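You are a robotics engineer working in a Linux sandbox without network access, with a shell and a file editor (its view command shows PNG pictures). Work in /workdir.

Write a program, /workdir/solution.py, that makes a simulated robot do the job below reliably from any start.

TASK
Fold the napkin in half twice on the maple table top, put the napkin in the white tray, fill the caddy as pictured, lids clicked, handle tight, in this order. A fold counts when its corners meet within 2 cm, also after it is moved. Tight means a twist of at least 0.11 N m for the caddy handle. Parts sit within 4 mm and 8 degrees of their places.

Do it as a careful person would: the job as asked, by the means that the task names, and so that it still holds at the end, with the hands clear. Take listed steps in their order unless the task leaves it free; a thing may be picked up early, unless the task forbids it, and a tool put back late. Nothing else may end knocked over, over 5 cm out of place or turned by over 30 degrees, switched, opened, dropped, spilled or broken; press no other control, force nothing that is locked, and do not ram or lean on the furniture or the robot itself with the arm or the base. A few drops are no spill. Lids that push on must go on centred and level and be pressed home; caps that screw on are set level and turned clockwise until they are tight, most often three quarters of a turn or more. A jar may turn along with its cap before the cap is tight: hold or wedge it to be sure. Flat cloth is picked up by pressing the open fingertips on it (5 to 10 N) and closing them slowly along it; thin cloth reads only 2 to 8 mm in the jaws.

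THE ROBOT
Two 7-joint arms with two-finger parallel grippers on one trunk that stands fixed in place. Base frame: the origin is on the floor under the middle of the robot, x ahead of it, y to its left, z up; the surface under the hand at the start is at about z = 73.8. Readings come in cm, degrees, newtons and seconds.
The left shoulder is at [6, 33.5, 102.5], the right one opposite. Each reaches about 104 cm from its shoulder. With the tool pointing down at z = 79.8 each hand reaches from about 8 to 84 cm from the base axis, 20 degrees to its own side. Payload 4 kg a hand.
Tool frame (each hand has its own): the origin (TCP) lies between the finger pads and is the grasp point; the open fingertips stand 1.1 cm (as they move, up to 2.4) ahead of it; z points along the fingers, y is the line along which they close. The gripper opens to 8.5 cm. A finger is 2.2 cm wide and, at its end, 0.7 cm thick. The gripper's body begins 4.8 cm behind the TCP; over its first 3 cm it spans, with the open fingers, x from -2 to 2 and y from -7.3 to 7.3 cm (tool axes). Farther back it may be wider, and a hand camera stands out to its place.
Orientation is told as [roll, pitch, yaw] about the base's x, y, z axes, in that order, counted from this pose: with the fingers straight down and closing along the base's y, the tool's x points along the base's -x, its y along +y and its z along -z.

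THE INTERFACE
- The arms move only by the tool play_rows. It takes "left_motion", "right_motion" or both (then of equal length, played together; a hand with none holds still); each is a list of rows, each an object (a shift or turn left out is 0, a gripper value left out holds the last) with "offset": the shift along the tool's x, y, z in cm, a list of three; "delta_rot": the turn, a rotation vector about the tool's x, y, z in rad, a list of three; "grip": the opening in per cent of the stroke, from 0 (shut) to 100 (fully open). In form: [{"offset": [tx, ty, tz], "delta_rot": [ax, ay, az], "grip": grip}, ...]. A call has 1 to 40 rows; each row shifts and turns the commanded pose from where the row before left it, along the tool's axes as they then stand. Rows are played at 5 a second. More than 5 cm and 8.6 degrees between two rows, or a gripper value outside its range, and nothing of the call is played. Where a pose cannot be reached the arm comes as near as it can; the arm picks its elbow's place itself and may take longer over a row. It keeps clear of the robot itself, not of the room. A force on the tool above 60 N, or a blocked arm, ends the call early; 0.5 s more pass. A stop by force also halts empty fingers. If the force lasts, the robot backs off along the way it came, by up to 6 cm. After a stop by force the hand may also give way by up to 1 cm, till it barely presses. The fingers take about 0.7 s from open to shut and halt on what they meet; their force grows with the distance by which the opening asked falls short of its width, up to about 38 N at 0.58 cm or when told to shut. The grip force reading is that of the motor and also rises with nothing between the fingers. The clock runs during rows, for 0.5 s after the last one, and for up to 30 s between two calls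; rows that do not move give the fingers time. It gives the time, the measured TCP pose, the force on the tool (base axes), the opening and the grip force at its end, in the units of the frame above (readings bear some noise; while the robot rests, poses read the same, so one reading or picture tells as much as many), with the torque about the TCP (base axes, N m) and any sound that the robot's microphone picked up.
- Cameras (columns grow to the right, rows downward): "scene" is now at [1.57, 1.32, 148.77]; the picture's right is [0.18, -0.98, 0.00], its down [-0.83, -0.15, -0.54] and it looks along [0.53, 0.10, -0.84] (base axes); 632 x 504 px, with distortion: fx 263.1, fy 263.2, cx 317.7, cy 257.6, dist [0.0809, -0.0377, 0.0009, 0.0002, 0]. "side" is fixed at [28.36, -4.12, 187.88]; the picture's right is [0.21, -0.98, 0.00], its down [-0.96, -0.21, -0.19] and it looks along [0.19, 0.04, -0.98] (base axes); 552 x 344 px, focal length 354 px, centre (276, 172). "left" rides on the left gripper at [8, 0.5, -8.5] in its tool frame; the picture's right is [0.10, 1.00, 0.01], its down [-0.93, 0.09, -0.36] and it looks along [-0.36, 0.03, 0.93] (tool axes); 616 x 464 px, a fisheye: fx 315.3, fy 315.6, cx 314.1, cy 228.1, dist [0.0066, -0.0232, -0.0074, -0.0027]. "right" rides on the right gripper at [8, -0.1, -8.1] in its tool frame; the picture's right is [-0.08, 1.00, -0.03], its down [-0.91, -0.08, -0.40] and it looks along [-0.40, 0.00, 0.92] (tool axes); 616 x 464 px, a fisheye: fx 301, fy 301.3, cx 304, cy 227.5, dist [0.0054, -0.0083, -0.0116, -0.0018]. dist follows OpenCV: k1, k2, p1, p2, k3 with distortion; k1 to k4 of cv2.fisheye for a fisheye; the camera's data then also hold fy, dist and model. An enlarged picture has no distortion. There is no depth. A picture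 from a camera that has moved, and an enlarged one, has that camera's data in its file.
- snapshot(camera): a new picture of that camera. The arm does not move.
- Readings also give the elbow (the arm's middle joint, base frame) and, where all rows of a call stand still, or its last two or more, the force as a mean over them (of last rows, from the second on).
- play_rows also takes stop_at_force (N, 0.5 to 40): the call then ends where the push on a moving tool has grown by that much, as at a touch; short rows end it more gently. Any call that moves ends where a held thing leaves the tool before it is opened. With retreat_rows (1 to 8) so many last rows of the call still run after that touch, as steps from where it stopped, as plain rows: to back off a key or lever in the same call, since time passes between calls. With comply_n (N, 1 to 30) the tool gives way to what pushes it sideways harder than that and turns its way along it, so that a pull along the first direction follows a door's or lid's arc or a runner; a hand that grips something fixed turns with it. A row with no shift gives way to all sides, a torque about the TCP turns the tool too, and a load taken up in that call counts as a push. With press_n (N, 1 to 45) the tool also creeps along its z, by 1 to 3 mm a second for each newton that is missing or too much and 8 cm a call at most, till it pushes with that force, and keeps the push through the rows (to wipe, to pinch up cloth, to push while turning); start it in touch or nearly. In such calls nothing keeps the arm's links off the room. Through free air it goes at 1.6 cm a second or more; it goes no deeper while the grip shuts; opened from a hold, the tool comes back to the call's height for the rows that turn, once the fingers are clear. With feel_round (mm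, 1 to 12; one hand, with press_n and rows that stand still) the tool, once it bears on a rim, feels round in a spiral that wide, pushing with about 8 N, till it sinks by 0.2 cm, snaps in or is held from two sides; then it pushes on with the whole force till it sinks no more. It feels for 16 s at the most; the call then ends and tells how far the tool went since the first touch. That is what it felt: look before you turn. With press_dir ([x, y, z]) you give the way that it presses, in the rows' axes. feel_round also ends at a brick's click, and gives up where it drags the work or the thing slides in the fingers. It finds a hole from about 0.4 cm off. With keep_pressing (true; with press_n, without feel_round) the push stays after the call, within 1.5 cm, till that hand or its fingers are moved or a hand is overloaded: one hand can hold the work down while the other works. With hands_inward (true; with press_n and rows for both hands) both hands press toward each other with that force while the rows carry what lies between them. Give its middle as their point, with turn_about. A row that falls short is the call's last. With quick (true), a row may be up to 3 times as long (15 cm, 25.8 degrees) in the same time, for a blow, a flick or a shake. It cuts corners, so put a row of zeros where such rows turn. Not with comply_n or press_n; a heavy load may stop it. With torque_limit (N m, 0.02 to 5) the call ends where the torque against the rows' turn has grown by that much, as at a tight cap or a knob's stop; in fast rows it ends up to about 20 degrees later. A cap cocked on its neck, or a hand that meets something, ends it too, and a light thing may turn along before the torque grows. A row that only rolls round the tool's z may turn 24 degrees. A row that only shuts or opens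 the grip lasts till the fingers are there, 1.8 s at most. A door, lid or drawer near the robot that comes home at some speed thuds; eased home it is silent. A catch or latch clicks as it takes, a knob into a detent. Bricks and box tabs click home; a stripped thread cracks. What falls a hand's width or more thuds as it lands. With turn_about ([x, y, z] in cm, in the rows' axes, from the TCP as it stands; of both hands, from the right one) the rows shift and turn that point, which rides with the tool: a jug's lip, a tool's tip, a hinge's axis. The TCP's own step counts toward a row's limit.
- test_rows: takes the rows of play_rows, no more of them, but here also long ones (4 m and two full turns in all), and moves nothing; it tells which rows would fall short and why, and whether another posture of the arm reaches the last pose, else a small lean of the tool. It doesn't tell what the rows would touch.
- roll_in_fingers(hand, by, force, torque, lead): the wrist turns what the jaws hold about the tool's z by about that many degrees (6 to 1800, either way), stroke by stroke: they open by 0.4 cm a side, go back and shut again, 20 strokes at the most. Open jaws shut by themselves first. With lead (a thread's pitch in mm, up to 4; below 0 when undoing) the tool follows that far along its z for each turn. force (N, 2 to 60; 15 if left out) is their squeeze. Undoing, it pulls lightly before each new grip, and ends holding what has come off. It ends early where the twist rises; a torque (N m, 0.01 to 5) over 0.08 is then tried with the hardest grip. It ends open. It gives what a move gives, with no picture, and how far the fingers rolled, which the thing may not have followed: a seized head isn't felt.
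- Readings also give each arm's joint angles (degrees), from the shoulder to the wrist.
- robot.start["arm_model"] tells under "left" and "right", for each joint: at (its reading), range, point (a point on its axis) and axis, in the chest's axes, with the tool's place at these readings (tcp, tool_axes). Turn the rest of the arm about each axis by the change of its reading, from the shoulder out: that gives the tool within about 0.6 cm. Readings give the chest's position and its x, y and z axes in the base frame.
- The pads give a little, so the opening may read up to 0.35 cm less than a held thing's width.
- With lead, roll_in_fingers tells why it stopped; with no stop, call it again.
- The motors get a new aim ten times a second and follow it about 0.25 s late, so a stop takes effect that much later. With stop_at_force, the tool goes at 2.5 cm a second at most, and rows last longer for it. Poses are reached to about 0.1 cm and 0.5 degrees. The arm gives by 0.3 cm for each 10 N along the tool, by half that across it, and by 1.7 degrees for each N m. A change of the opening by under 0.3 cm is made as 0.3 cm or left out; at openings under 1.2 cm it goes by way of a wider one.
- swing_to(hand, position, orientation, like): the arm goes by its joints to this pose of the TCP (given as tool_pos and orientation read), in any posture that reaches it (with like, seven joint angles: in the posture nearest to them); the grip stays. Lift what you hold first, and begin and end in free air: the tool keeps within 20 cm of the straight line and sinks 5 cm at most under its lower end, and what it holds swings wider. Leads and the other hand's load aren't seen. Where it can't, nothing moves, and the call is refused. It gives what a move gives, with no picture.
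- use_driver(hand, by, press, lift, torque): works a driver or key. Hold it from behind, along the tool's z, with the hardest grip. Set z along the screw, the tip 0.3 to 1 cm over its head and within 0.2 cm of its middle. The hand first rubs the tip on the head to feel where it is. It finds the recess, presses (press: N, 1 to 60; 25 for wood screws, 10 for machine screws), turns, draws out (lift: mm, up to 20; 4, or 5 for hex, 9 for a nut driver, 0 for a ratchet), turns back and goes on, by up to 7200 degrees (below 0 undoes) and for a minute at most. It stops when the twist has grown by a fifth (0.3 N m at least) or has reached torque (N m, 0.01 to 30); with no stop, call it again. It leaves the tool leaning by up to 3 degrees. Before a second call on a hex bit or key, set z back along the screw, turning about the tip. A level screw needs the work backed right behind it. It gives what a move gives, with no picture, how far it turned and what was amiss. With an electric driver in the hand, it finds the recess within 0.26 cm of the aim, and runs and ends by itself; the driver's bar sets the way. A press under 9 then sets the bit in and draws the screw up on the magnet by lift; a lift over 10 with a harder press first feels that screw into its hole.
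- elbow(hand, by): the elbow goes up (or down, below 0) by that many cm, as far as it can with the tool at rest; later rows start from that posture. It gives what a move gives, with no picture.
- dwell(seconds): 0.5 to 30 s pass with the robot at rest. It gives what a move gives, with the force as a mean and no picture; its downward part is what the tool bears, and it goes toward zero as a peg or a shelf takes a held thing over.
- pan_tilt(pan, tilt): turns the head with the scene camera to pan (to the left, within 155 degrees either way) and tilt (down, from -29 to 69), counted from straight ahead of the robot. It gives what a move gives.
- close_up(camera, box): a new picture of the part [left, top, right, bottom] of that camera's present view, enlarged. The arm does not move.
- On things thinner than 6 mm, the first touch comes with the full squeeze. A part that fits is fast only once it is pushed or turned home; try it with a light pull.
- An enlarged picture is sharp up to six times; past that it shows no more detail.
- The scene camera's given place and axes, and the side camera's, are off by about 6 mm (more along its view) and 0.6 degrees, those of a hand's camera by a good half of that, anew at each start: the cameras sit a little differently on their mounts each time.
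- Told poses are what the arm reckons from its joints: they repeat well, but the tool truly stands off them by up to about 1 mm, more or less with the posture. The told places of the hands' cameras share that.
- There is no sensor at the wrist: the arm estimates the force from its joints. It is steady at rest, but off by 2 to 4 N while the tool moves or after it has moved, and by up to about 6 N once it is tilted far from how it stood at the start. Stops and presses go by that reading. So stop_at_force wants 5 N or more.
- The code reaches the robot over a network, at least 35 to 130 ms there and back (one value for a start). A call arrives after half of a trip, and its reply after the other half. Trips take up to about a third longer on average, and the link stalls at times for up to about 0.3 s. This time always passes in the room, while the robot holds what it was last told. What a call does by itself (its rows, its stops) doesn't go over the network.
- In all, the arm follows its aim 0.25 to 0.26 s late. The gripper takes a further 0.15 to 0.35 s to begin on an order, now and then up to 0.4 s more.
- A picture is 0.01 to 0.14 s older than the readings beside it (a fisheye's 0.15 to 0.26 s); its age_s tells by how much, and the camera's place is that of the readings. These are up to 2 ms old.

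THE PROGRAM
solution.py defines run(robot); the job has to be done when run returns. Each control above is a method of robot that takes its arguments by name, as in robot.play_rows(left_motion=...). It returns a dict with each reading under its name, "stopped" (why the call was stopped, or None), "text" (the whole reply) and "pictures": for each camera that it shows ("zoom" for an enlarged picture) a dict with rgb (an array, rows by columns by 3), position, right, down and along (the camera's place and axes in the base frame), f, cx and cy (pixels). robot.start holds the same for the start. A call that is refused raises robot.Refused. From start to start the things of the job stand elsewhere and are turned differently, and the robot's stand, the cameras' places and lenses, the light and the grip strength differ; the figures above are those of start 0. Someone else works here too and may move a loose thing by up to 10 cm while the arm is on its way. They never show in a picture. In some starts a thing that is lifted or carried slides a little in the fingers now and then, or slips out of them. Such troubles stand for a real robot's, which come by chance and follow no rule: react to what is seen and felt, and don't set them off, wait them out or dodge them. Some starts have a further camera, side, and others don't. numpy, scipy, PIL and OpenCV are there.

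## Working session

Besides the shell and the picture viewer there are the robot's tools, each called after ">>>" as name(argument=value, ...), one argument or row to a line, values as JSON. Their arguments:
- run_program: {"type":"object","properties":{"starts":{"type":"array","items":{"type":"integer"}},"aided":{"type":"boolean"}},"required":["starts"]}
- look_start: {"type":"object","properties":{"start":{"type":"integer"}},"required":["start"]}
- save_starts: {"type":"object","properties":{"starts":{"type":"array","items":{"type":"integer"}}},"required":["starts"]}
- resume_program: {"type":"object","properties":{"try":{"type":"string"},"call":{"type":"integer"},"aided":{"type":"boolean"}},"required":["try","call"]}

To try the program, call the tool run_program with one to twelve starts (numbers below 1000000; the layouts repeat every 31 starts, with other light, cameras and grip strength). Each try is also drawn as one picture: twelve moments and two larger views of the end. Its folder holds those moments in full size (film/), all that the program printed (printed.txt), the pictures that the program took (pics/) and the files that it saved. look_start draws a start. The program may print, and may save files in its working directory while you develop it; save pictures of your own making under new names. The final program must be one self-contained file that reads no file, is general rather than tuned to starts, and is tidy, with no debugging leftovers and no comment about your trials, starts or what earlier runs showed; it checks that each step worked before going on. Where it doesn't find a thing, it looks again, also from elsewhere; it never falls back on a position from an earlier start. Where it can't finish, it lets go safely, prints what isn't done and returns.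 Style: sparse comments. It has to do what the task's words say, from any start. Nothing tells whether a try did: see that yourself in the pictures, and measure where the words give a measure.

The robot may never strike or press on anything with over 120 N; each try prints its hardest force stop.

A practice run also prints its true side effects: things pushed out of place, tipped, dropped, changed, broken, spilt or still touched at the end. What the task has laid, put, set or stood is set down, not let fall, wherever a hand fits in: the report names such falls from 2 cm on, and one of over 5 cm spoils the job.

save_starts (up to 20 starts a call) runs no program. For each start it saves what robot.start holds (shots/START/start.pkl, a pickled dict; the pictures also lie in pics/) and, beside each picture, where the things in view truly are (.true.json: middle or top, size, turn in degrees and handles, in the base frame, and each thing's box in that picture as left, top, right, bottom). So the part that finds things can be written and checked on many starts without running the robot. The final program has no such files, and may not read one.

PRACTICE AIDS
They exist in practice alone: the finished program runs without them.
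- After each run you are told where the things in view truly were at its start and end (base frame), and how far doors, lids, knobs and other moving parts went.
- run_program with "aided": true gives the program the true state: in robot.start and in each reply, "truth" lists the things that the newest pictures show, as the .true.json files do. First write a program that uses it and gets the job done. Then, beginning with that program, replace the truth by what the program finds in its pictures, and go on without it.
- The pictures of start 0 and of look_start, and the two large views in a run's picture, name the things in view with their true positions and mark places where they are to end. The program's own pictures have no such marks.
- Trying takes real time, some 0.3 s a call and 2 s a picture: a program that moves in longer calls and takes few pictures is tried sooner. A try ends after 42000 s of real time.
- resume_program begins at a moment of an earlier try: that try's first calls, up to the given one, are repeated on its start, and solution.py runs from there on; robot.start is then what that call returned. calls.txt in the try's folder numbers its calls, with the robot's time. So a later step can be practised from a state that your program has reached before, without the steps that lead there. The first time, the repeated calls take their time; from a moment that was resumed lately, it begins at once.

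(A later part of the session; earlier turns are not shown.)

```bash
cd /workdir && cat src/i_napkin.py | tail -n +561
```

```text
        log('track', round(_), lag, self.site.table.local(spots[[0, len(spots) // 2, -1]]).round().tolist(), spins[[len(spots) // 2, -1]].round())  # DEV
        try:
            self.pursue(spots, yaws, 15 * raised - 60, np.r_[raised[:-2], 0.6, 0.2])
        finally:
            self.release([arm])

    def pursue(self, spots, yaws, pitches, raised):
        """Pass along the track and watch the tray. If it moves, follow it, and higher, in case the cloth has caught its rim."""
        site, tray, done, rise = self.site, self.site.tray, 0, 2.7
        for _ in range(16):
            stations = [dict(xy=xy, yaw=yaw, pitch=pitch, height=1.3 + rise * up)
                        for xy, yaw, pitch, up in zip(spots, yaws, pitches, raised)]
            self.draper.carry(*stations[done:done + 3], speed=1.2)
            done += 3
            site.look_at_tray()
            if norm(site.tray.xy - tray.xy) > 1.5:
                log('tray moved', site.tray.xy - tray.xy, done, len(spots))  # DEV
                spots, tray, rise = spots + site.tray.xy - tray.xy, site.tray, min(rise + 2, 7)
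                done = min(np.linalg.norm(spots - self.arm.tip[:2], axis=1).argmin() + 2, len(spots) - 1)
            if done >= len(spots):
                break


class Folder:
    """Spreads the napkin, folds it twice and lays it in the tray."""

    def __init__(self, picker):
        self.picker, self.site, self.draper = picker, picker.site, Draper(picker.site)
        self.hidden, self.moved = self.site.cloth.spots[::40], set()
        self.misses, self.merits, self.hems_taken, self.slant = [], dict.fromkeys(self.site.bot.arms, 0), 0, 0
        self.folds, self.foldings, self.place, self.corners_toward, self.corner_spread = 0, 0, None, 0., 0.
        self.claims = self.claim_room()

    def lane(self):
        """How far from the table's end the spread napkin best fits between the caddy and the tray."""
        site, table = self.site, self.site.table
        posts = site.posts(['napkin', *site.parts])
        depth, side = table.local(posts).T
        middles = np.arange(table.local(site.caddy.xy)[1], table.local(site.tray.xy)[1], 0.5)
        overlap = np.maximum(0, NAPKIN / 2 + 2.5 + posts[:, 2] - np.abs(side - middles[:, None]))
        weights = np.interp(depth, [14, 19, 32, 38], [7, 1, 0.6, 0])
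        return middles[np.argmin((overlap * weights).max(1) - 0.001 * middles)]

    def intrusion(self, name, spots, claims):
        """How far a part at each of these spots reaches into the lane or into claimed room."""
        kind, (depth, side) = KINDS[name[0]], self.site.table.local(spots).T
        aside = np.linalg.norm(np.array(spots)[:, None, :2] - claims[:, :2], axis=2) - kind.radius
        apart = np.hypot(np.maximum(0, aside), np.maximum(0, claims[:, 2] - self.site.level(kind.height)))
        return np.maximum((claims[:, 3] - apart).max(1), np.minimum(side - self.lane() + NAPKIN / 2 + 4, 40 - depth))

    def strays(self, claims):
        """The parts that lie in the way."""
        return [name for name, part in self.site.parts.items() if self.intrusion(name, part_posts(name, part), claims).max() > 0]

    def claim_room(self):
        """The room for taking up overhanging corners, where that is easy and few parts have to make way."""
        cleared = copy.copy(self.site)
        cleared.parts = {}
        return np.vstack([self.place_for(kind, Draper(cleared), lambda place: 12 * len(self.strays(place.claims()))).claims()
                          for kind in (Turner, Tower)])

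    def put_aside(self, name):
        def wanted(spots):
            margin = 2.5 if name[0] == 'shaker' else 1
            return -20 * np.maximum(0, self.intrusion(name, spots, self.claims) + margin) - 0.05 * self.site.table.local(spots)[:, 1]

        self.moved.add(name)
        self.picker.move(name, *self.picker.free_spot(name, wanted))

    def effort(self, name):
        """How hard a part is to grip; a low one with cloth close round it may be half covered."""
        part, cloth = self.site.parts[name], self.site.cloth
        around = np.sum(np.linalg.norm(cloth.spots - part.xy, axis=1) < 3.5) * cloth.cell ** 2
        return min(grip.cost for grip in self.picker.grips(name, part)) + 15 * around * (name[0] != 'shaker')

    def clear_lane(self):
        """Move the parts aside that can be gripped; true when none is left in the way or hidden."""
        if self.picker.name:
            self.picker.recover()
        while self.moved:
            with contextlib.suppress(Trouble):
                name = self.moved.pop()
                if not self.site.state_of(name):
                    self.picker.search(name)
        if len(self.site.parts) == 2 * len(WELLS) + 1:
            self.hidden = self.hidden[:0]
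        for _ in range(12):
            costs = {name: self.effort(name) for name in self.strays(self.claims)}
            log('strays', {title(n): round(c) for n, c in costs.items()}) if costs else 0  # DEV
            if not costs or min(costs.values()) > 70:
                break
            try:
                self.picker.persist(self.put_aside, min(costs, key=costs.get), tries=2)
            except Trouble:
                self.picker.recover()
                return False
        log('parts', len(self.site.parts), len(self.hidden)) if len(self.site.parts) < 9 else 0  # DEV
        return not self.strays(self.claims) and len(self.hidden) < 8

    def is_free(self, spots):
        site = self.site
        by_rim = site.in_tray(spots, 0.) & ~site.in_tray(spots, -5.)
        return (site.room_at(spots, ['napkin']) > 0.8) & ~by_rim & (site.table.local(spots)[:, 0] > 2.4)

    def tips(self):
        """Pinches across the cloth's outermost points, the thinnest being worth the most."""
        cloth, tips = self.site.cloth, []
        spots = cloth.footprint()[::5]
        free = spots[self.is_free(spots)]
        for end in free[np.unique(np.argmax(free @ way(np.arange(0, 360, 15)), axis=0))] if len(free) else []:
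            xy = free[np.linalg.norm(free - end, axis=1) < 5.5].mean(0)
            area = 5 * cloth.cell ** 2 * np.sum(np.linalg.norm(spots - end, axis=1) < 6)
            if all(norm(xy - other.pinch.xy) > 1 for other in tips):
                tips.append(Hold(35 - area, Pinch(xy, heading(end - xy) + 90, 5.4, 14, False), heading(xy - end)))
        return tips

    def hem_holds(self):
        border = self.site.cloth.border
        plainness = ndimage.minimum_filter1d(border.plainness, 3, mode='wrap')
        return [Hold(30 * plain - 5, Pinch(xy + 0.85 * way(yaw + 90), yaw, 5.6, 14, False), yaw + 90)
                for xy, yaw, plain in zip(border.xy, border.yaw, plainness) if plain > 0.55]

    def corner_hold(self, corner, edge, slant=0):
        """A pinch on one of a corner's hems, far enough from the corner to leave that uncreased."""
        border, toward, side = self.site.cloth.border, corner.yaw + 90 * edge, 2 * edge - 1
        xy = corner.xy + spun((5.6, -0.85 * side), toward) - 2.35 * way(toward + side * slant)
        plainness = border.plainness[np.linalg.norm(border.xy - xy - 0.5 * way(toward), axis=1).argmin()]
        return Hold(20 + 60 * plainness - slant, Pinch(xy, toward + side * slant, 4.7, 14, True), corner.yaw + 45, side)

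    def ply_holds(self):
        """Light pinches well inside the cloth, which take its upper ply alone and so undo a fold."""
        spots = self.site.cloth.inner_spots()
        return [Hold(150 if self.folds else -100, Pinch(spots[np.argmax(spots @ way(yaw))], yaw + 45, 4.5, 7, False), yaw + 180)
                for yaw in self.site.table.yaw + np.array([135, -135])]

    def holds(self, arm):
        """Where a hand pinches next: best at a corner next to the one that is held, else at the cloth's trailing end.

        The cloth only hangs flat if each hand has the hem that is to be its side hem.
        """
        site, holds = self.site, self.tips() + self.hem_holds() + self.ply_holds()
        holder = arm.other if arm.other in self.draper.held else None
        for corner, edge in itertools.product(site.cloth.corners, (0, 1)):
            hold = self.corner_hold(corner, edge)
            gain = 20 if hold.side == arm.side else -40
            if holder and hold.side == arm.side:
                gain += np.interp(norm(holder.tip - at(corner.xy, site.table.z)), [16, 24, 30], [0, 40, 70])
            holds.append(hold._replace(worth=hold.worth + gain))
        spots = np.array([hold.pinch.xy for hold in holds])
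        flaws = sum(60 * (np.linalg.norm(spots - miss, axis=1) < 2.5) for miss in self.misses) + 400 * ~self.is_free(spots)
        if holder:
            apart = np.linalg.norm(spots - holder.tip[:2], axis=1)
            too_near = (apart < 15) | ((holder.tip[:2] - spots) @ site.table.inward < 0)
            flaws = flaws + 2.5 * site.table.local(spots)[:, 0] + np.abs(apart - 27) + 500 * too_near
        return sorted((hold._replace(worth=hold.worth - flaw) for hold, flaw in zip(holds, flaws)), key=lambda hold: -hold.worth)

    def plan(self, left, right):
        return self.draper.plan(dict(zip(self.site.bot.arms, (left, right))), self.site.table.spot(8, self.lane()))

    def take_corner(self):
        """Pinch the napkin with a free hand; false if it offers no hold."""
        site, draper, goal = self.site, self.draper, self.site.table.spot(8, self.lane())
        holder, self.misses = next(iter(draper.held), None), []
        for harder in (0, 3, 3, 4):
            options = []
            for arm, hold in [(arm, hold) for arm in site.bot.arms if arm is not holder for hold in self.holds(arm)]:
                if all(-hold.worth < option[0] for option in options):
                    spin = wrap(site.table.yaw + 180 - hold.inward) + 90 * arm.side
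                    plan = draper.plan({arm: hold.pinch._replace(force=hold.pinch.force + harder)}, goal, spin)
                    options.append((plan.cost - hold.worth, arm, plan, hold))
            cost, arm, plan, hold = min(options, key=lambda option: option[0], default=[np.inf] * 4)
            if cost > 250:
                break
            log('take', round(cost), plan.pinches[arm][2:], 'proper' * (hold.side == arm.side))  # DEV
            if holder and not self.misses:
                draper.carry(dict(xy=draper.station.xy + 2.5 * unit(plan.pinches[arm].xy - draper.station.xy)))
            try:
                draper.pinch(plan, hold.inward + 90 * arm.side)
                self.merits[arm] = 50 * (hold.side == arm.side)
                return True
            except Missed:
                self.misses.append(plan.pinches[arm].xy)
                self.glance() if holder else self.look()
        return False

    def fetch_corner(self):
        """Slide a near corner to the table's edge and turn it outward, if its hand does not reach it upright."""
        table = self.site.table
        for arm, corner, edge in zip(self.site.bot.arms, self.site.cloth.near_corners(), (1, 0)):
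            side_hem, depth = corner.yaw + 90 * edge, table.local(corner.xy)[0]
            spin, offset = wrap(table.yaw + 10 * arm.side - side_hem), spun((3.5, -4.5 * arm.side), side_hem)
            if norm(corner.xy + 6 * way(side_hem) - arm.shoulder[:2]) > STRETCH and 1.3 < depth < 14 and abs(spin) < 40:
                goal = corner.xy - (depth - 0.3) * table.inward + spun(offset, spin)
                self.draper.slide(corner.xy + offset, side_hem + 90, [(goal, spin)])
                self.look()

    def take_hem(self):
        """Pinch two neighbouring corners at once, where they lie free. A slanting pinch lets a hand lean out farther."""
        self.fetch_corner()
        corners, options = self.site.cloth.near_corners(), []
        for slants in itertools.product((0, 15, 30), repeat=2) if corners else ():
            pinches = [self.corner_hold(*place).pinch._replace(force=15 + 2 * self.hems_taken)
                       for place in zip(corners, (1, 0), slants)]
            if self.is_free(np.array([pinch.xy for pinch in pinches])).all():
                options += [(sum(slants), plan) for plan in (self.plan(*pinches), self.plan(*pinches[::-1]))]
        self.slant, plan = min(options, key=lambda option: 2 * option[0] + option[1].cost, default=(0, None))
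        if plan and plan.cost < 140:
            with contextlib.suppress(Missed):
                self.draper.pinch(plan)
        return bool(self.draper.held)

    def draw_in(self, side, depth, height):
        """Pull the napkin along the lane until all of it, or a corner for the free hand, is on the table."""
        table, held = self.site.table, self.draper.held
        for _ in range(7):
            self.glance()
            tail = table.local(self.site.cloth.spots)[:, 0].min()
            if tail > 0.8 or len(held) == 1 and self.holds(next(iter(held)).other)[0].worth > 80:
                break
            depth += (2 if len(held) == 2 else 3.5) - tail
            depth, height = min(depth, 31), height + max(0, depth - 31) / 0.7
            self.draper.carry(dict(xy=table.spot(depth, side), height=height), speed=1.5)

    def trail(self, first, last):
        """Let the napkin hang from one hand and draw it over the table's edge along the lane."""
        table, lane = self.site.table, self.lane()
        channel = table.spot(0, lane + first)[0] - STAND_FRONT
        self.draper.hang(lane + first, 44, -np.clip(channel - 2, 4, 8))
        self.draper.carry(dict(height=34), dict(xy=table.spot(4, lane + first), height=24),
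                          dict(xy=table.spot(14, lane + (first + last) / 2), height=14),
                          dict(xy=table.spot(30, lane + last), height=9, pitch=-10))
        self.draw_in(lane + last, 30, 9)

    def drape(self, widest, depth):
        """Let the napkin hang taut between both hands and lay it out along the lane, unless it is bunched up."""
        draper, lane = self.draper, self.lane()
        draper.hang(lane - 14 + np.clip(draper.station.span, 20, 28) / 2, 33, 8)
        draper.stretch(widest)
        if draper.station.span < 21:
            draper.let_go([min(draper.held, key=self.merits.get)])
            return
        if draper.station.span < WHOLE_HEM:
            draper.carry(dict(xy=self.site.table.spot(3, lane), height=41, span=draper.station.span - 0.3))
            draper.shake()
        excess = max(0, draper.station.span - NAPKIN)
        depth, height = depth - 0.3 * excess, 4.5 + 0.8 * excess
        draper.carry(dict(xy=self.site.table.spot(-5, lane)))
        draper.drag_in(lane, depth, height)
        self.draw_in(lane, depth, height)

    def shift_aside(self):
        """Lay the napkin out lengthwise, off the parts that it hides or crowds."""
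        site, table, lane = self.site, self.site.table, self.lane()
        avoid = np.vstack([self.hidden] + [site.parts[name].xy for name in self.strays(self.claims)] * 100)

        def covers(sides):
            start, end = table.spot(4, lane + sides[0]), table.spot(33, lane + sides[1])
            return np.sum(np.abs((avoid - start) @ perp(unit(end - start))) < 9)

        if self.take_corner():
            self.trail(*min(itertools.product((0, -9, 9), (11, 0, -10)), key=covers))
            self.draper.lay_down()

    def open_hem(self):
        """The near corners of the draped napkin; none if an edge is turned over, which shortens the hem."""
        cloth = self.site.cloth
        pair = cloth.near_corners() if len(self.draper.held) == 2 and cloth.area > 0.6 * NAPKIN ** 2 else ()
        return pair if pair and norm(pair[0].xy - pair[1].xy) > WHOLE_HEM else ()

    def free_one_hand(self):
        """Keep the better hold, or the one that leaves the other hand a good one."""
        draper = self.draper
        weaker = min(draper.held, key=lambda arm: self.holds(arm.other)[0].worth + self.merits[arm])
        if draper.station.span > NAPKIN:
            draper.carry(dict(span=NAPKIN + 2, height=draper.station.height - 0.4 * (draper.station.span - NAPKIN)))
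        draper.let_go([weaker])

    def hand_over(self):
        """Pass the napkin from hand to hand while it lies doubled; once it lies singly, that would only twist it."""
        draper = self.draper
        for _ in range(6):
            if len(draper.held) == 2:
                self.free_one_hand()
            if not self.take_corner():
                break
            self.folds = 0
            if len(draper.held) == 2:
                with contextlib.suppress(Slipped):
                    self.drape(41, 25)
            if len(draper.held) == 1:
                self.trail(*next(iter(draper.held)).side * np.array([-4, 7]))
            if not draper.held or self.site.cloth.area > 0.56 * NAPKIN ** 2 and 0 < draper.station.span < 34:
                break
            self.merits = {arm: merit - 20 for arm, merit in self.merits.items()}

    def free_length(self):
        """How much cloth lies between the hands and the near hem; None unless both hold it squarely by their corners.

        A side hem that runs over the caddy cannot be judged.
        """
        site, station = self.site, self.draper.station
        lengths = np.array([(station.xy - corner.xy) @ site.table.inward for corner, arm in zip(self.open_hem(), site.bot.arms)
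                            if site.room_at(np.linspace(corner.xy, arm.tip[:2], 20), ['napkin', 'tray']).min() > 0] or [FREE_LENGTH])
        log('lengths', lengths, 'span %.1f' % station.span, 'side', np.array([(c.xy - station.xy) @ site.table.leftward for c in self.open_hem()]))  # DEV
        is_square = station.span > WHOLE_HEM - 0.05 * self.slant and np.abs(lengths - FREE_LENGTH).max() < 0.8
        return lengths.mean() if is_square else None

    def place_for(self, kind, draper, surcharge=lambda place: 0):
        """Where along the table's edge a hand best takes overhanging corners; only the left one can tow to the tray."""
        table, lane, bot = self.site.table, self.lane(), self.site.bot
        choices = itertools.product(bot.arms, range(6, 29, 2)) if kind is Turner else itertools.product([bot.left], range(-16, 29, 2))
        places = [kind(draper, arm, table.spot(-kind.OVERHANG, lane + arm.side * side), table.yaw + arm.side * kind.SKEW)
                  for arm, side in choices]
        costs = [place.cost() + surcharge(place) + 0.3 * abs(table.local(place.corner)[1] - lane) for place in places]
        log('place', kind.__name__, places[np.argmin(costs)].arm.name, round(table.local(places[np.argmin(costs)].corner)[1]), round(min(costs)))  # DEV
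        return places[np.argmin(costs)]

    def packet(self):
        """The folded napkin, if its corners meet. Plies that do not meet make it too large or break its checks.

        The limits begin with a margin of safety, which shrinks each time that the napkin is folded anew.
        """
        site, packet, leeway = self.site, self.site.cloth.packet(self.site.table.yaw), min(self.foldings - 1, 4)
        excess = np.array([packet.length - NAPKIN / max(1, self.folds), packet.depth - NAPKIN / 2])
        if self.folds == 2 and site.in_tray(site.cloth.spots.mean(0), -4.):
            fits = np.abs(excess).max() < 3 and packet.area > 0.2 * NAPKIN ** 2
        else:
            droop = 1.5 * (site.table.local(packet.hem)[:, 0].max() < -1)
            fits = (np.all(excess > (-1.2, -1.2 - droop)) and excess.max() < 0.4 + 0.6 * self.folds + 0.1 * leeway
                    and excess.sum() < 1.2 + 0.8 * self.folds and packet.area > 0.92 * packet.length * packet.depth)
        is_neat = packet.flatness > 0.76 - 0.05 * (self.folds + leeway) and self.corner_spread < 2.2 + 0.1 * leeway
        return packet if self.folds and fits and is_neat else None

    def fold_once(self, length):
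        """Draw half of the napkin in and carry its hem back, so that both hems hang over the table's edge alike."""
        draper, table = self.draper, self.site.table
        self.place = self.place_for(Turner, draper)
        side = table.local(self.place.corner + NAPKIN / 2 * self.place.frame[0])[1]
        draper.hang(side, 33)
        draper.drag_in(side, length - 4.35)
        self.glance()
        corners(self.site, 'half')  # DEV
        depths, sides = table.local(self.site.cloth.spots).T
        sides = np.clip(sides[np.abs(depths - 3) < 2] - side, -17, 17)
        side += np.clip((sides.min(initial=0) + sides.max(initial=0)) / 2, -1, 1)
        draper.carry(*(dict(xy=table.spot(inward, side), height=height, pitch=-10) for inward, height in BACK_ARCH), speed=1.5)
        corners(self.site, 'down')  # DEV
        draper.drop_hem()
        self.folds, self.foldings, self.corner_spread = 1, self.foldings + 1, 0.
        corners(self.site, 'opened')  # DEV
        self.slide_strip(np.array([table.spot(-5.2, side + end * NAPKIN / 2) for end in (1, -1)]))

    def slide_strip(self, hem):
        """Bring the once folded napkin to where one end overhangs, pressing nearer to the end that has farther to go."""
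        table, side = self.site.table, self.place.arm.side
        corner, far = hem[::side]
        yaw = heading(hem[0] - hem[1]) - 90
        spin = wrap(table.yaw + side * Turner.SKEW - yaw)
        amiss = np.array([0, NAPKIN * way(Turner.SKEW)[1]]) - Turner.OVERHANG - table.local(hem[::side])[:, 0]
        offset = (far - corner) * (1 + abs(amiss[1]) / np.abs(amiss).sum()) / 3 + 9 * way(yaw)
        along = (self.place.corner - corner) @ table.leftward
        goal = corner + spun((amiss[0] + 0.15 * np.sign(amiss[0]), along * (abs(along) > 1.5)), table.yaw) + spun(offset, spin)
        self.draper.slide(corner + offset, yaw + 90, [(goal, spin)])

    def fold_again(self, strip):
        """A deep strip has one short ply, which must overhang too; a shallow one has a hem that hangs out of sight."""
        self.place = self.place or self.place_for(Turner, self.draper)
        table, arm = self.site.table, self.place.arm
        hem = strip.hem + np.interp(strip.depth - NAPKIN / 2, [-3, 0, 0.5, 1.1], [-3, 0, 0, 0.5]) * way(strip.yaw)
        askew = wrap(strip.yaw - table.yaw) - arm.side * Turner.SKEW
        inward, along = table.local(hem[::arm.side][0]) - table.local(self.place.corner)
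        if -0.45 < inward < 0.35 and abs(along) < 2.5 and abs(askew) < 3:
            self.place, (corner, target) = None, strip.hem[::arm.side]
            turner = Turner(self.draper, arm, corner, strip.yaw)
            covered = turner.turn_over(target)
            self.folds, self.corners_toward = 2, strip.yaw - 135 * arm.side
            self.look()
            self.corner_spread = pdist([*covered, *turner.outer_corners(covered.mean(0))]).max()
            log('seen spread %.1f' % self.corner_spread)  # DEV
        else:
            self.slide_strip(hem)

    def into_tray(self, square):
        """Slide the napkin's corners over the table's edge, turned so that they lie on the left, and tow it from there."""
        site, table = self.site, self.site.table
        middle = square.hem.mean(0) + 8.2 * way(square.yaw)
        toward = self.corners_toward + wrap(square.yaw + 45 - self.corners_toward, 90)
        spin = wrap(table.yaw + Tower.SKEW + 135 - toward)
        place = self.place_for(Tower, self.draper)
        here = Tower(self.draper, place.arm, square.hem[0], square.yaw)
        if site.in_tray(middle, -4.):
            self.draper.slide(middle, square.yaw, [(site.tray.xy, wrap(site.tray.yaw - square.yaw, 90))])
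        elif site.in_tray(middle, 4.):
            self.folds = 0
        elif abs(spin) < 10 and abs((here.corner - place.corner) @ table.inward) < 0.5 and here.cost() < place.cost() + 25:
            here.tow()
        else:
            halfway = [(table.spot(10, self.lane()), spin / 2)] * int(abs(spin) > 45)
            goal = place.corner + (square.length / 2, 8.2) @ place.frame
            self.draper.slide(middle, square.yaw, [*halfway, (goal, spin)])
            self.corners_toward = toward + spin

    def look(self):
        site = self.site
        if self.folds:
            site.park()
            site.look_at_tray()
            with contextlib.suppress(Trouble):
                site.look_at_cloth(site.table.spot(12, self.lane()), 32)
                site.look_at_cloth(site.cloth.spots.mean(0), 17)
        else:
            site.survey()
        if site.cloth.area < SMALLEST_HEAP:
            site.explore()
        self.hidden = self.hidden[site.cloth.read(site.cloth.mask, self.hidden) > 0.5]
        snapshot(self.site); p = self.site.cloth.packet(self.site.table.yaw)  # DEV
        log('packet', self.site.table.local(p.hem).round(1).tolist(), np.round(p[2:], 2)) if self.folds else 0  # DEV
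        corner_zoom(site) if self.folds == 2 else 0  # DEV

    def glance(self):
        self.site.look_at_cloth(self.site.table.spot(17, self.lane()))
        snapshot(self.site)  # DEV

    def start_over(self):
        if not self.clear_lane():
            self.shift_aside()
        elif not self.folds and self.hems_taken < 3 and self.take_hem():
            self.hems_taken += 1
            self.drape(NAPKIN, 29.8)
            if not self.open_hem():
                self.hems_taken += 1
            elif length := self.free_length():
                self.fold_once(length)
        else:
            self.hems_taken = 0
            self.hand_over()
        self.put_down()

    def is_hanging(self):
        station = self.draper.station
        return bool(self.draper.held) and (station.height > 20 or self.site.table.local(station.xy)[0] < 15)

    def put_down(self):
        """Lay down what is still held; where it hangs, draw it onto the table first."""
        draper = self.draper
        for attempt in range(3):
            with contextlib.suppress(Trouble):
                if self.is_hanging() and (attempt or draper.stuck or len(draper.held) == 2):
                    draper.unwind(self.lane())
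                if self.is_hanging():
                    self.trail(0, 0)
        draper.stuck = None
        if draper.held:
            draper.lay_down()

    def is_done(self):
        return bool(self.folds == 2 and self.packet()) and self.site.in_tray(self.site.cloth.spots, 0.).mean() > 0.97

    def fold_away(self):
        """Take the napkin on step by step, each time from how it is seen to lie."""
        stages = []
        for _ in range(60):
            stages.append(self.folds)
            packet = self.packet() if stages[-10:] != [self.folds] * 10 else None
            try:
                if packet:
                    (self.fold_again if self.folds == 1 else self.into_tray)(packet)
                else:
                    self.start_over()
            except Trouble as trouble:
                print(f'{trouble}; looking again')
                self.put_down()
            self.look()
            if self.is_done():
                return
            if SPY.over(): break  # DEV
        raise Trouble('the napkin does not lie folded in the tray')
```

```bash
cd /workdir && ls runs | tail -16; d=$(ls -d runs/151_start155*); grep -v '^  #' $d/log.txt | tail -40 | cut -c1-200; sed -n 370,400p $d/calls.txt | cut -c1-160
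```

```text
149_start146
150_start146
151_start155
151_start158
151_start161
151_start163
151_start164
151_start168
151_start170
151_start171
151_start172
151_start174
151_start177
151_start185
152_start131
153_start131
slide right 3
NAP 9 call 157 0.49 -1.9,61.4,-4.5 -2.5,60.8,-3.6 1.7,31.0,0.2 1.5,31.4,0.1 near [1.2 1.2 0.5 0.5] spread 30.9
packet [[-4.3, 61.7], [1.5, 30.6]] [ 31.68  16.22 513.56   0.88]
slide right 3
NAP 10 call 165 0.5 -2.3,61.5,-3.0 -2.7,60.9,-1.8 2.2,31.0,0.2 2.1,31.5,0.1 near [1.4 1.4 0.5 0.5] spread 31.0
packet [[-3.8, 61.9], [2.1, 30.6]] [ 31.8   16.46 523.6    0.85]
slide right 3
NAP 11 call 173 0.5 -2.4,61.7,-1.9 -2.4,61.3,-0.8 2.2,31.0,0.2 2.1,31.5,0.1 near [1.2 1.2 0.5 0.5] spread 31.1
packet [[-3.4, 62.1], [2.1, 30.6]] [ 31.92  16.51 528.01   0.88]
slide right 3
NAP 12 call 181 0.51 -2.4,61.9,-1.2 -2.1,61.5,-0.1 2.2,31.0,0.2 2.1,31.5,0.1 near [1.2 1.2 0.5 0.5] spread 31.2
packet [[-3.1, 62.3], [2.1, 30.7]] [ 32.06  16.48 528.95   0.88]
  beneath -2.6,61.8,0.8 -2.2,61.3,1.0 2.2,31.0,0.2 2.1,31.5,0.1 g 6.09 6.03 call 187
  taken -1.6,60.1,0.2: -2.6,62.0,0.9 -2.1,61.7,0.8 2.2,31.0,0.2 2.1,31.5,0.1 g 0.21 6.03 call 189
pull
NAP 13 call 196 0.48 -1.9,62.3,1.8 -1.4,61.9,1.8 2.8,31.4,0.2 2.5,31.8,0.1 near [0.6 0.6 0.5 0.5] spread 31.3
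arc 9 [[-33.0, 17.0], [-53.0, -2.0]]
  over 1.4,36.0,6.7 1.9,36.4,6.3 2.8,31.4,0.2 2.5,31.8,0.1 g 0.21 0.36 call 198
NAP 14 call 207 0.27 2.0,31.6,0.4 2.3,31.3,0.1 2.8,31.4,0.2 2.5,31.8,0.1 near [0.5 0.5 0.5 0.5] spread 0.8
packet [[0.3, 47.5], [1.9, 30.9]] [ 16.66  16.91 279.09   0.89]
place Tower left 34 137
slide right 2
NAP 15 call 215 0.27 -3.0,34.4,0.1 -3.1,34.0,-0.4 -2.9,33.6,-0.3 -2.5,33.9,-0.6 near [0.7 0.4 0.4 0.6] spread 1.0
packet [[-3.6, 34.2], [3.7, 19.0]] [ 16.9   16.93 282.87   0.89]
place Tower left 34 138
  beneath -2.5,34.1,2.4 -2.7,33.7,1.9 -2.6,33.1,1.5 -2.2,33.5,1.4 g 6.09 6.0 call 222
  taken -1.3,31.6,0.6: -2.3,34.1,3.3 -2.5,33.7,3.0 -2.3,33.2,2.3 -2.0,33.4,2.2 g 0.39 6.0 call 224
track 108 0 [[-2.0, 32.0], [16.0, 53.0], [22.0, 83.0]] [-95. -73.]
NAP 16 call 256 0.27 25.0,86.4,0.7 24.6,86.5,0.5 24.2,86.0,0.5 24.5,85.8,0.5 near [0.5 0.5 0.4 0.4] spread 0.9
packet [[25.2, 87.3], [13.0, 75.0]] [ 17.28  15.94 262.62   0.91]
NAPKIN DONE 510.8
hole 0.3177462
PRINT 276 the wooden handle slipped while it was tipped; trying again
hole 0.31367543
twists [ 0.   -0.05 -0.15 -0.04  0.03  0.21  0.1   0.29] 0.21
lid 24 -0.08 -0.1
lid 24 -0.07 -0.09
lid 24 -0.07 -0.09
lid 24 -0.09 -0.14
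END caddy 0.2 -33 H 0.00/7.0 S 0.07/3.8 0.07/3.8 0.07/3.8 0.07/3.8 L 0.07/6.8 0.07/6.8 0.07/6.8 0.07/6.8
370 725.1 s play_rows
371 725.1 s snapshot
372 726.1 s play_rows
373 727.5 s play_rows
374 728.8 s play_rows
375 730.0 s play_rows
376 731.2 s play_rows
377 732.5 s play_rows
378 733.7 s play_rows
379 734.9 s play_rows
380 736.1 s play_rows
381 737.3 s play_rows
382 738.6 s play_rows
383 739.8 s play_rows
384 741.6 s play_rows
385 746.6 s play_rows
386 746.7 s snapshot
387 747.7 s play_rows
388 749.4 s play_rows
389 750.6 s play_rows
390 751.8 s play_rows
391 753.0 s play_rows
392 754.2 s play_rows
393 755.5 s play_rows
394 756.8 s play_rows
395 758.0 s play_rows
396 759.0 s play_rows
397 760.1 s play_rows
398 761.1 s play_rows
399 762.1 s play_rows
400 763.1 s play_rows
```

```bash
cd /workdir && d=runs/151_start155; ls $d; ls $d/film; grep -n '^  #' $d/log.txt | awk -F'#' '{print $2}' | awk '$1>=380 && $1<=425' | cut -c1-190; cat dev/devlib.py | head -120
```

```text
calls.txt
film
film.png
log.txt
pics
printed.txt
solution.py
state_0.pkl
state_1.pkl
state_10.pkl
state_11.pkl
state_12.pkl
state_13.pkl
state_14.pkl
state_15.pkl
state_16.pkl
state_2.pkl
state_3.pkl
state_4.pkl
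state_5.pkl
state_6.pkl
state_7.pkl
state_8.pkl
state_9.pkl
view_0.pkl
view_1.pkl
view_10.pkl
view_11.pkl
view_12.pkl
view_13.pkl
view_14.pkl
view_15.pkl
view_16.pkl
view_2.pkl
view_3.pkl
view_4.pkl
view_5.pkl
view_6.pkl
view_7.pkl
view_8.pkl
view_9.pkl
00_0s.png
01_52s.png
02_105s.png
03_152s.png
04_227s.png
05_329s.png
06_416s.png
07_554s.png
08_650s.png
09_764s.png
10_960s.png
11_1011s.png
380 play_rows {'press_n': 6} r1.6 t736.1 R [65.84, -13.91, 85.61] [0.0, 0.5, 164.4] F[1.2, -2.3, 7.2] g2.76 j[7, 55, -25, 58, 22, 70, -46] 
381 play_rows {'press_n': 6} r1.6 t737.3 R [65.84, -13.96, 85.58] [0.0, 0.4, 140.4] F[0.0, -1.5, 6.5] g2.76 j[10, 54, -19, 58, 17, 70, -67] 
382 play_rows {'press_n': 6} r1.9 t738.6 R [65.77, -14.01, 85.58] [-0.2, 0.4, 116.5] F[0.8, -2.5, 5.6] g2.76 j[12, 53, -13, 59, 12, 69, -88] 
383 play_rows {'press_n': 6} r1.8 t739.8 R [65.71, -13.99, 85.57] [-0.3, 0.3, 92.4] F[1.1, -1.0, 5.6] g2.76 j[15, 53, -7, 59, 7, 68, -109] 
384 play_rows  r1.7 t741.6 R [65.72, -13.99, 85.57] [-0.3, 0.2, 92.4] F[0.5, 1.6, -0.9] g4.41 j[15, 53, -7, 59, 6, 68, -109] 
385 play_rows  r3.5 t746.6 R [65.6, -13.85, 85.01] [0.2, 0.0, 1.7] F[-0.4, -0.5, 0.0] g4.41 j[-4, 67, -65, 58, 57, 83, 135] 
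386 snapshot {'camera': 'right'} r0.7 t  
387 play_rows  r0.7 t747.7 R [65.69, -13.81, 85.68] [-0.3, 0.0, 1.5] F[0.2, 0.1, -0.6] g4.41 j[-4, 67, -65, 57, 57, 84, 135] 
388 play_rows  r1.7 t749.4 R [65.7, -13.85, 85.69] [-0.3, 0.0, 1.5] F[0.3, -1.6, 0.0] g2.76 j[-4, 67, -65, 57, 57, 84, 135] 
389 play_rows {'press_n': 6} r1.7 t750.6 R [65.7, -13.83, 85.68] [-0.3, 0.0, -22.7] F[-2.6, -1.0, 6.4] g2.76 j[-3, 65, -61, 57, 53, 82, 113] 
390 play_rows {'press_n': 6} r1.7 t751.8 R [65.71, -13.82, 85.67] [-0.2, -0.1, -46.3] F[-1.9, -0.7, 5.7] g2.76 j[-2, 64, -56, 57, 49, 80, 91] 
391 play_rows {'press_n': 6} r1.7 t753.0 R [65.69, -13.78, 85.62] [0.0, -0.1, -70.1] F[-2.4, -2.2, 6.5] g2.73 j[-1, 62, -52, 58, 45, 78, 68] 
392 play_rows {'press_n': 6} r1.6 t754.2 R [65.71, -13.72, 85.49] [0.2, 0.1, -94.0] F[-1.0, 0.5, 2.6] g2.76 j[0, 60, -47, 58, 41, 76, 46] 
393 play_rows {'press_n': 6} r1.7 t755.5 R [65.69, -13.73, 85.4] [0.2, 0.2, -117.7] F[-0.5, -0.3, 5.7] g2.73 j[2, 59, -42, 58, 36, 74, 25] 
394 play_rows {'press_n': 6} r1.8 t756.8 R [65.7, -13.71, 85.26] [0.2, 0.0, -142.0] F[-0.9, -1.4, 3.8] g2.76 j[4, 58, -36, 58, 32, 73, 3] 
395 play_rows {'press_n': 6} r1.8 t758.0 R [65.69, -13.72, 85.14] [0.0, 0.3, -165.8] F[-1.3, -0.8, 4.9] g2.76 j[5, 56, -31, 59, 27, 71, -18] 
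396 play_rows {'press_n': 6} r1.6 t759.0 R [65.71, -13.67, 85.12] [0.0, 0.1, -168.9] F[-1.1, 0.2, 4.9] g2.76 j[6, 56, -30, 58, 26, 71, -21] 
397 play_rows {'press_n': 6} r1.6 t760.1 R [65.7, -13.7, 85.11] [0.0, 0.2, -172.0] F[-0.4, 0.9, 4.5] g2.76 j[6, 56, -29, 58, 26, 71, -24] 
398 play_rows {'press_n': 6} r1.4 t761.1 R [65.73, -13.7, 85.1] [-0.1, 0.2, -174.7] F[1.2, 0.5, 4.7] g2.76 j[6, 56, -29, 58, 25, 70, -26] 
399 play_rows {'press_n': 6} r1.3 t762.1 R [65.73, -13.71, 85.08] [-0.1, 0.3, -178.0] F[0.1, 0.4, 5.2] g2.76 j[6, 56, -28, 59, 24, 70, -29] 
400 play_rows {'press_n': 6} r1.2 t763.1 R [65.73, -13.7, 85.05] [0.0, 0.3, 179.2] F[-0.2, 0.5, 6.1] g2.76 j[7, 56, -27, 59, 24, 70, -32] 
401 play_rows {'press_n': 6} r1.3 t764.1 R [65.72, -13.71, 85.03] [0.1, 0.3, 175.6] F[0.9, 0.3, 5.8] g2.73 j[7, 56, -26, 59, 23, 70, -35] 
402 play_rows {'press_n': 6} r1.6 t765.0 R [65.72, -13.72, 85.02] [-0.1, 0.3, 172.8] F[1.2, -0.2, 5.0] g2.73 j[7, 56, -26, 59, 22, 70, -38] 
403 play_rows {'press_n': 6} r1.3 t766.0 R [65.72, -13.73, 85.0] [0.0, 0.3, 170.1] F[1.0, -0.3, 5.8] g2.67 j[8, 55, -25, 59, 22, 70, -40] 
404 play_rows {'press_n': 6} r1.5 t767.1 R [65.72, -13.75, 85.02] [-0.2, 0.2, 167.2] F[0.6, 0.5, 5.3] g2.67 j[8, 55, -24, 59, 21, 69, -42] 
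405 play_rows {'press_n': 6} r1.5 t768.1 R [65.71, -13.73, 85.01] [0.0, 0.3, 164.5] F[0.1, 0.3, 5.2] g2.67 j[8, 55, -24, 59, 21, 69, -45] 
406 play_rows  r1.8 t769.7 R [65.71, -13.73, 85.01] [0.0, 0.3, 164.6] F[0.1, 0.8, -1.2] g4.44 j[8, 55, -23, 59, 21, 69, -45] 
407 play_rows  r0.7 t770.5 R [65.7, -13.82, 84.46] [0.0, 0.1, 148.2] F[-1.3, -0.7, -0.6] g4.44 j[13, 54, -12, 59, 11, 68, -56] 
408 snapshot {'camera': 'right'} r0.9 t  
409 play_rows  r0.8 t771.6 R [65.55, -13.68, 85.61] [0.0, 0.1, 148.4] F[-1.7, -0.7, -1.5] g4.44 j[13, 53, -12, 59, 10, 69, -56] 
410 play_rows  r1.4 t773.0 R [65.55, -13.67, 85.63] [0.0, 0.1, 148.4] F[-1.8, -0.8, -1.0] g2.76 j[13, 53, -12, 59, 10, 69, -56] 
411 play_rows  r1.9 t774.7 R [65.59, -13.68, 86.22] [0.0, 0.1, 148.4] F[-1.7, -0.3, 0.5] g2.76 j[13, 53, -12, 58, 10, 70, -55] 
412 play_rows  r2.5 t776.3 R [66.05, -14.28, 86.25] [-0.2, 0.2, -174.6] F[-1.7, 4.4, 3.2] g2.76 j[9, 54, -20, 58, 17, 71, -21] 
413 play_rows {'stop_at_force': 6} r1.7 t777.6 R [66.04, -14.3, 86.26] [-0.2, 0.3, -174.2] F[-0.7, 1.9, -1.0] g2.76 j[9, 54, -20, 58, 17, 70, -21] stopped in row 4 (right hand): the force on
414 play_rows  r1.6 t779.0 R [66.05, -14.51, 86.38] [0.3, -0.3, -174.7] F[-0.4, 0.4, -1.7] g4.65 j[9, 54, -20, 57, 17, 72, -21] 
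415 play_rows  r1.4 t781.0 R [66.04, -14.56, 92.38] [0.2, 0.0, -174.7] F[-0.6, -0.1, -1.8] g4.65 j[10, 51, -20, 52, 16, 79, -20] 
416 play_rows  r1.4 t783.0 R [58.6, -29.98, 86.69] [0.1, 0.2, -139.9] F[-0.7, 0.2, 0.8] g5.25 j[-14, 43, -30, 84, 23, 59, 19] 
417 snapshot {'camera': 'right'} r0.8 t  
418 play_rows  r0.7 t783.9 R [58.63, -29.87, 84.15] [-0.2, -0.3, -139.8] F[-1.0, 1.8, 0.5] g5.25 j[-13, 45, -28, 85, 24, 56, 18] 
419 play_rows {'stop_at_force': 8} r2.4 t787.3 R [58.7, -29.85, 79.77] [0.1, 0.1, -139.9] F[0.9, -0.3, 0.2] g5.25 j[-12, 48, -26, 87, 26, 50, 17] 
420 play_rows  r2.2 t789.1 R [58.72, -29.87, 79.79] [0.1, 0.1, -140.3] F[0.8, -0.7, 2.8] g3.51 j[-12, 48, -26, 87, 26, 50, 16] 
421 snapshot {'camera': 'right'} r0.8 t  
422 play_rows  r3.9 t792.2 R [67.16, -12.88, 93.94] [0.1, -0.1, -150.0] F[-0.8, 0.9, -0.8] g3.51 j[10, 54, -25, 44, 20, 85, 3] 
423 snapshot {'camera': 'right'} r0.7 t  
424 play_rows  r2.2 t794.0 R [68.12, -14.79, 94.12] [0.1, 0.0, -160.4] F[-0.9, 0.5, -2.0] g3.51 j[9, 54, -23, 42, 19, 86, -5] 
425 snapshot {'camera': 'right'} r0.8 t  


# ---- dev helpers ----
import time, pickle, os, re
_LOG = open('log.txt', 'w', buffering=1)
np.set_printoptions(precision=2, suppress=True, linewidth=200)
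def log(*a): _LOG.write(' '.join(map(str,a))+'\n')
def print(*a): log('PRINT',SPY.n,*a)
class Spy:
    def __init__(s, robot):
        s._r = robot; s.Refused = robot.Refused; s.n = 0; s.t0 = time.time(); s.truth = {}
        s.resumed = None
        s.start = robot.start
        if 'arm_model' not in robot.start or robot.start.get('time_s', 1) > 0:
            k = int(re.search(r'start(\d+)', os.getcwd()).group(1))
            s.start = pickle.load(open(f'/workdir/dev/starts/{k}.pkl', 'rb')); s.resumed = robot.start
        else:
            k = int(re.search(r'start(\d+)', os.getcwd()).group(1))
            pickle.dump(dict(robot.start), open(f'/workdir/dev/starts/{k}.pkl', 'wb'))
        s.k = k; s.begin = s.now = robot.start.get('time_s', 0)
        for t in (s.start.get('truth') or []) + (robot.start.get('truth') or []): s.truth[t['name']] = t
    def over(s): return s.now > s.begin + P.get('cap', 600)
    def __getattr__(s, name):
        def f(**kw):
            t = time.time(); s.n += 1
            try: o = getattr(s._r, name)(**kw)
            except s.Refused as e:
                log(f'  #{s.n} {name} REFUSED {e}'); raise
            if s.resumed is not None and not s.begin: s.begin = o.get('time_s', 0)
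            s.now = o.get('time_s', s.now)
            for th in o.get('truth') or []: s.truth[th['name']] = th
            hs = [h for h in ('left', 'right') if h + '_motion' in kw or kw.get('hand') == h]
            ex = ' '.join(f"{h[0].upper()} {o[h+'_tool_pos']} {o[h+'_orientation']} F{o[h+'_force']} g{o[h+'_finger_gap']} j{[round(x) for x in o[h+'_joint angles']]}" for h in hs if h + '_tool_pos' in o)
            opt = {k: v for k, v in kw.items() if 'motion' not in k and k not in ('hand', 'position', 'orientation', 'like')}
            log(f"  #{s.n} {name} {opt or ''} r{time.time()-t:.1f} t{o.get('time_s','')} {ex} {(o.get('stopped') or '')[:150]}")
            return o
        return f
def dev_bot(robot):
    global SPY
    SPY = Spy(robot); bot = Bot(SPY)
    if SPY.resumed is not None:
        bot.state.update(SPY.resumed)
        if 'left_tool_pos' not in SPY.resumed: bot.wait(0.5)
        bot.look('scene')
    return bot
def nap(tag=''):
    n = SPY.truth.get('napkin')
    if n: log('NAP', tag, n['own_corners'], 'open', n['lies_open'], 'top', n['top_z'], {k: v for k, v in n.items() if k not in ('own_corners', 'lies_open', 'top_z', 'box', 'name', 'corners')})
    return n and np.array(n['own_corners'])

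FS=[]
_fi=Folder.__init__
def _finit(s,p): _fi(s,p); FS[:]=[s]
Folder.__init__=_finit
def checkpoint(site,tag):
    """state for resume_program"""
    b=site.bot; plain=lambda s:s and tuple(s)
    d=dict(errors=b.errors,whites=b.whites,wood=b.wood,table=dict(site.table.__dict__),caddy=plain(site.caddy),tray=plain(site.tray),parts={n:tuple(p) for n,p in site.parts.items()},
           fitted=site.fitted,ahead=site.ahead,arm=site.arm.name,heap=site.heap,n=SPY.n,F=[(f.folds,f.place and (f.place.arm.name,f.place.corner,f.place.yaw+90*f.place.arm.side),f.corners_toward) for f in FS])
    pickle.dump(d,open(f'state_{tag}.pkl','wb'))
def restore(site,path):
    d=pickle.load(open(path,'rb')); b=site.bot
    b.errors,b.whites,b.wood=d['errors'],d['whites'],d['wood']; site.table=Table.__new__(Table); site.table.__dict__.update(d['table'])
    site.caddy,site.tray=Sighting(*d['caddy']),Sighting(*d['tray']); site.parts={n:Sighting(*p) for n,p in d['parts'].items()}
    site.fitted,site.ahead,site.arm,site.heap=d['fitted'],d['ahead'],getattr(b,d['arm']),d['heap']; SPY.n+=d['n']
def check(site):
    T=SPY.truth
    nm=lambda n:'caddy handle' if n[1]=='wooden' else n[1]+(' sprinkle shaker' if n[0].endswith('shaker') else ' shaker lid')
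    if T: log('CHECK z %.2f'%(site.table.z-T['maple table top']['top'][2]),len(site.parts),np.array([norm(p.xy-T[nm(n)]['centre'][:2]) for n,p in site.parts.items() if nm(n) in T]))
def guarded(f):
    def run(robot):
        try: f(dev_bot(robot))
        except Exception:
            import traceback; log(traceback.format_exc())
    return run
SHOTS=[0]
def snapshot(site):
    """table-aligned top view with mask outline and corners"""
    tb,c=site.table,site.cloth; k=0.14
    S,Tt=np.meshgrid(np.arange(42,-4,-k),np.arange(80,20,-k),indexing='ij')
    xy=tb.corner+S[...,None]*tb.inward+Tt[...,None]*tb.leftward
    im=c.view.sample(np.dstack([xy,np.full(S.shape,tb.z+.2)])).copy()
    m=c.read(c.mask,xy)>0.5; im[m&~ndimage.binary_erosion(m)]=(0,255,0)
    px=lambda p:tuple(int(v) for v in ((np.array([42,80])-tb.local(p))/k)[::-1])
    for q in c.corners: cv2.circle(im,px(q.xy),7,(255,0,0),1)
    n=SPY.truth.get('napkin')
    if n:
        cs=np.array(n['own_corners'])
        for i,p in enumerate(cs): cv2.putText(im,str(i),px(p),0,0.45,(255,255,0),1)
        D=np.linalg.norm(cs[:,None]-cs,axis=2)
        log('NAP',SHOTS[0],'call',SPY.n,n['lies_open'],*((' '.join('%.1f,%.1f,%.1f'%(*tb.local(p),p[2]-tb.z) for p in cs),'near',np.sort(D,1)[:,1].round(1),'spread %.1f'%D.max()) if np.sort(D,1)[:,1].max()<6 else ()))
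    cv2.imwrite(f'pics/9{SHOTS[0]:02d}.png',im[:,:,::-1]); checkpoint(site,SHOTS[0]); dump(site,SHOTS[0]); SHOTS[0]+=1
def dump(site,tag):
    d=dict(site.cloth.view.__dict__); d['rgb']=cv2.imencode('.jpg',d['rgb'],[cv2.IMWRITE_JPEG_QUALITY,98,cv2.IMWRITE_JPEG_SAMPLING_FACTOR,cv2.IMWRITE_JPEG_SAMPLING_FACTOR_444])[1]
    pickle.dump((d,SPY.truth.get('napkin')),open(f'view_{tag}.pkl','wb'))
def resumed(bot,run,tag):
    site=Site(bot); restore(site,f'/workdir/runs/{run}/state_{tag}.pkl'); site.survey(); SHOTS[0]=10*(tag//10+1)
    F=Folder(Picker(site))
    for f in pickle.load(open(f'/workdir/runs/{run}/state_{tag}.pkl','rb')).get('F',[]):
        F.foldings=1; F.folds,F.corners_toward=f[0],f[2]; F.place=f[1] and Turner(F.draper,getattr(bot,f[1][0]),*f[1][1:])
    return site,F
def hanging(site,tag='HANG',arms=None):
    if not SPY.truth: return
    b=site.bot; tb=site.table; m=np.mean([a.tip for a in arms or b.arms],0); keep(b.zoom('scene',m-7*UP,16))
    log(tag,' '.join('%.1f,%.1f,%.1f'%(*(tb.local(p)-tb.local(m)),p[2]-m[2]) for p in np.array(SPY.truth['napkin']['own_corners'])))

import json
P={}
def params(**d):
    q=json.load(open('/workdir/dev/queue.json')); P.update(d)
    if q: P.update(q[0]); log('PARAMS',q[0]); json.dump(q[1:],open('/workdir/dev/queue.json','w'))
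KEPT=[0]
def keep(view,flip=False):
    cv2.imwrite(f'pics/k{KEPT[0]:02d}.png',view.rgb[::-1,::-1,::-1] if flip else view.rgb[:,:,::-1]); KEPT[0]+=1
def lag(site):
    if not P.get('lag'): return
    b=site.bot; b.wait(0.5); c=np.array(SPY.truth['napkin']['own_corners']); log(' lag',np.linalg.norm(c-b.right.tip,axis=1).round(1),b.left.gap,b.right.gap)
def lag2(site,tag=''):
    b=site.bot; b.wait(0.5); c=site.table.local(np.array(SPY.truth['napkin']['own_corners']))
    log(' ',tag,'len %.1f lag %.1f %.1f across %.1f %.1f s %.1f %.1f mid %.1f'%(c[0,1]-c[1,1],c[3,1]-c[0,1],c[1,1]-c[2,1],c[3,0]-c[0,0],c[2,0]-c[1,0],c[0,0],c[1,0],c[:,1].mean()-site.table.local(b.right.tip)[1]),b.left.gap,b.right.gap)
```

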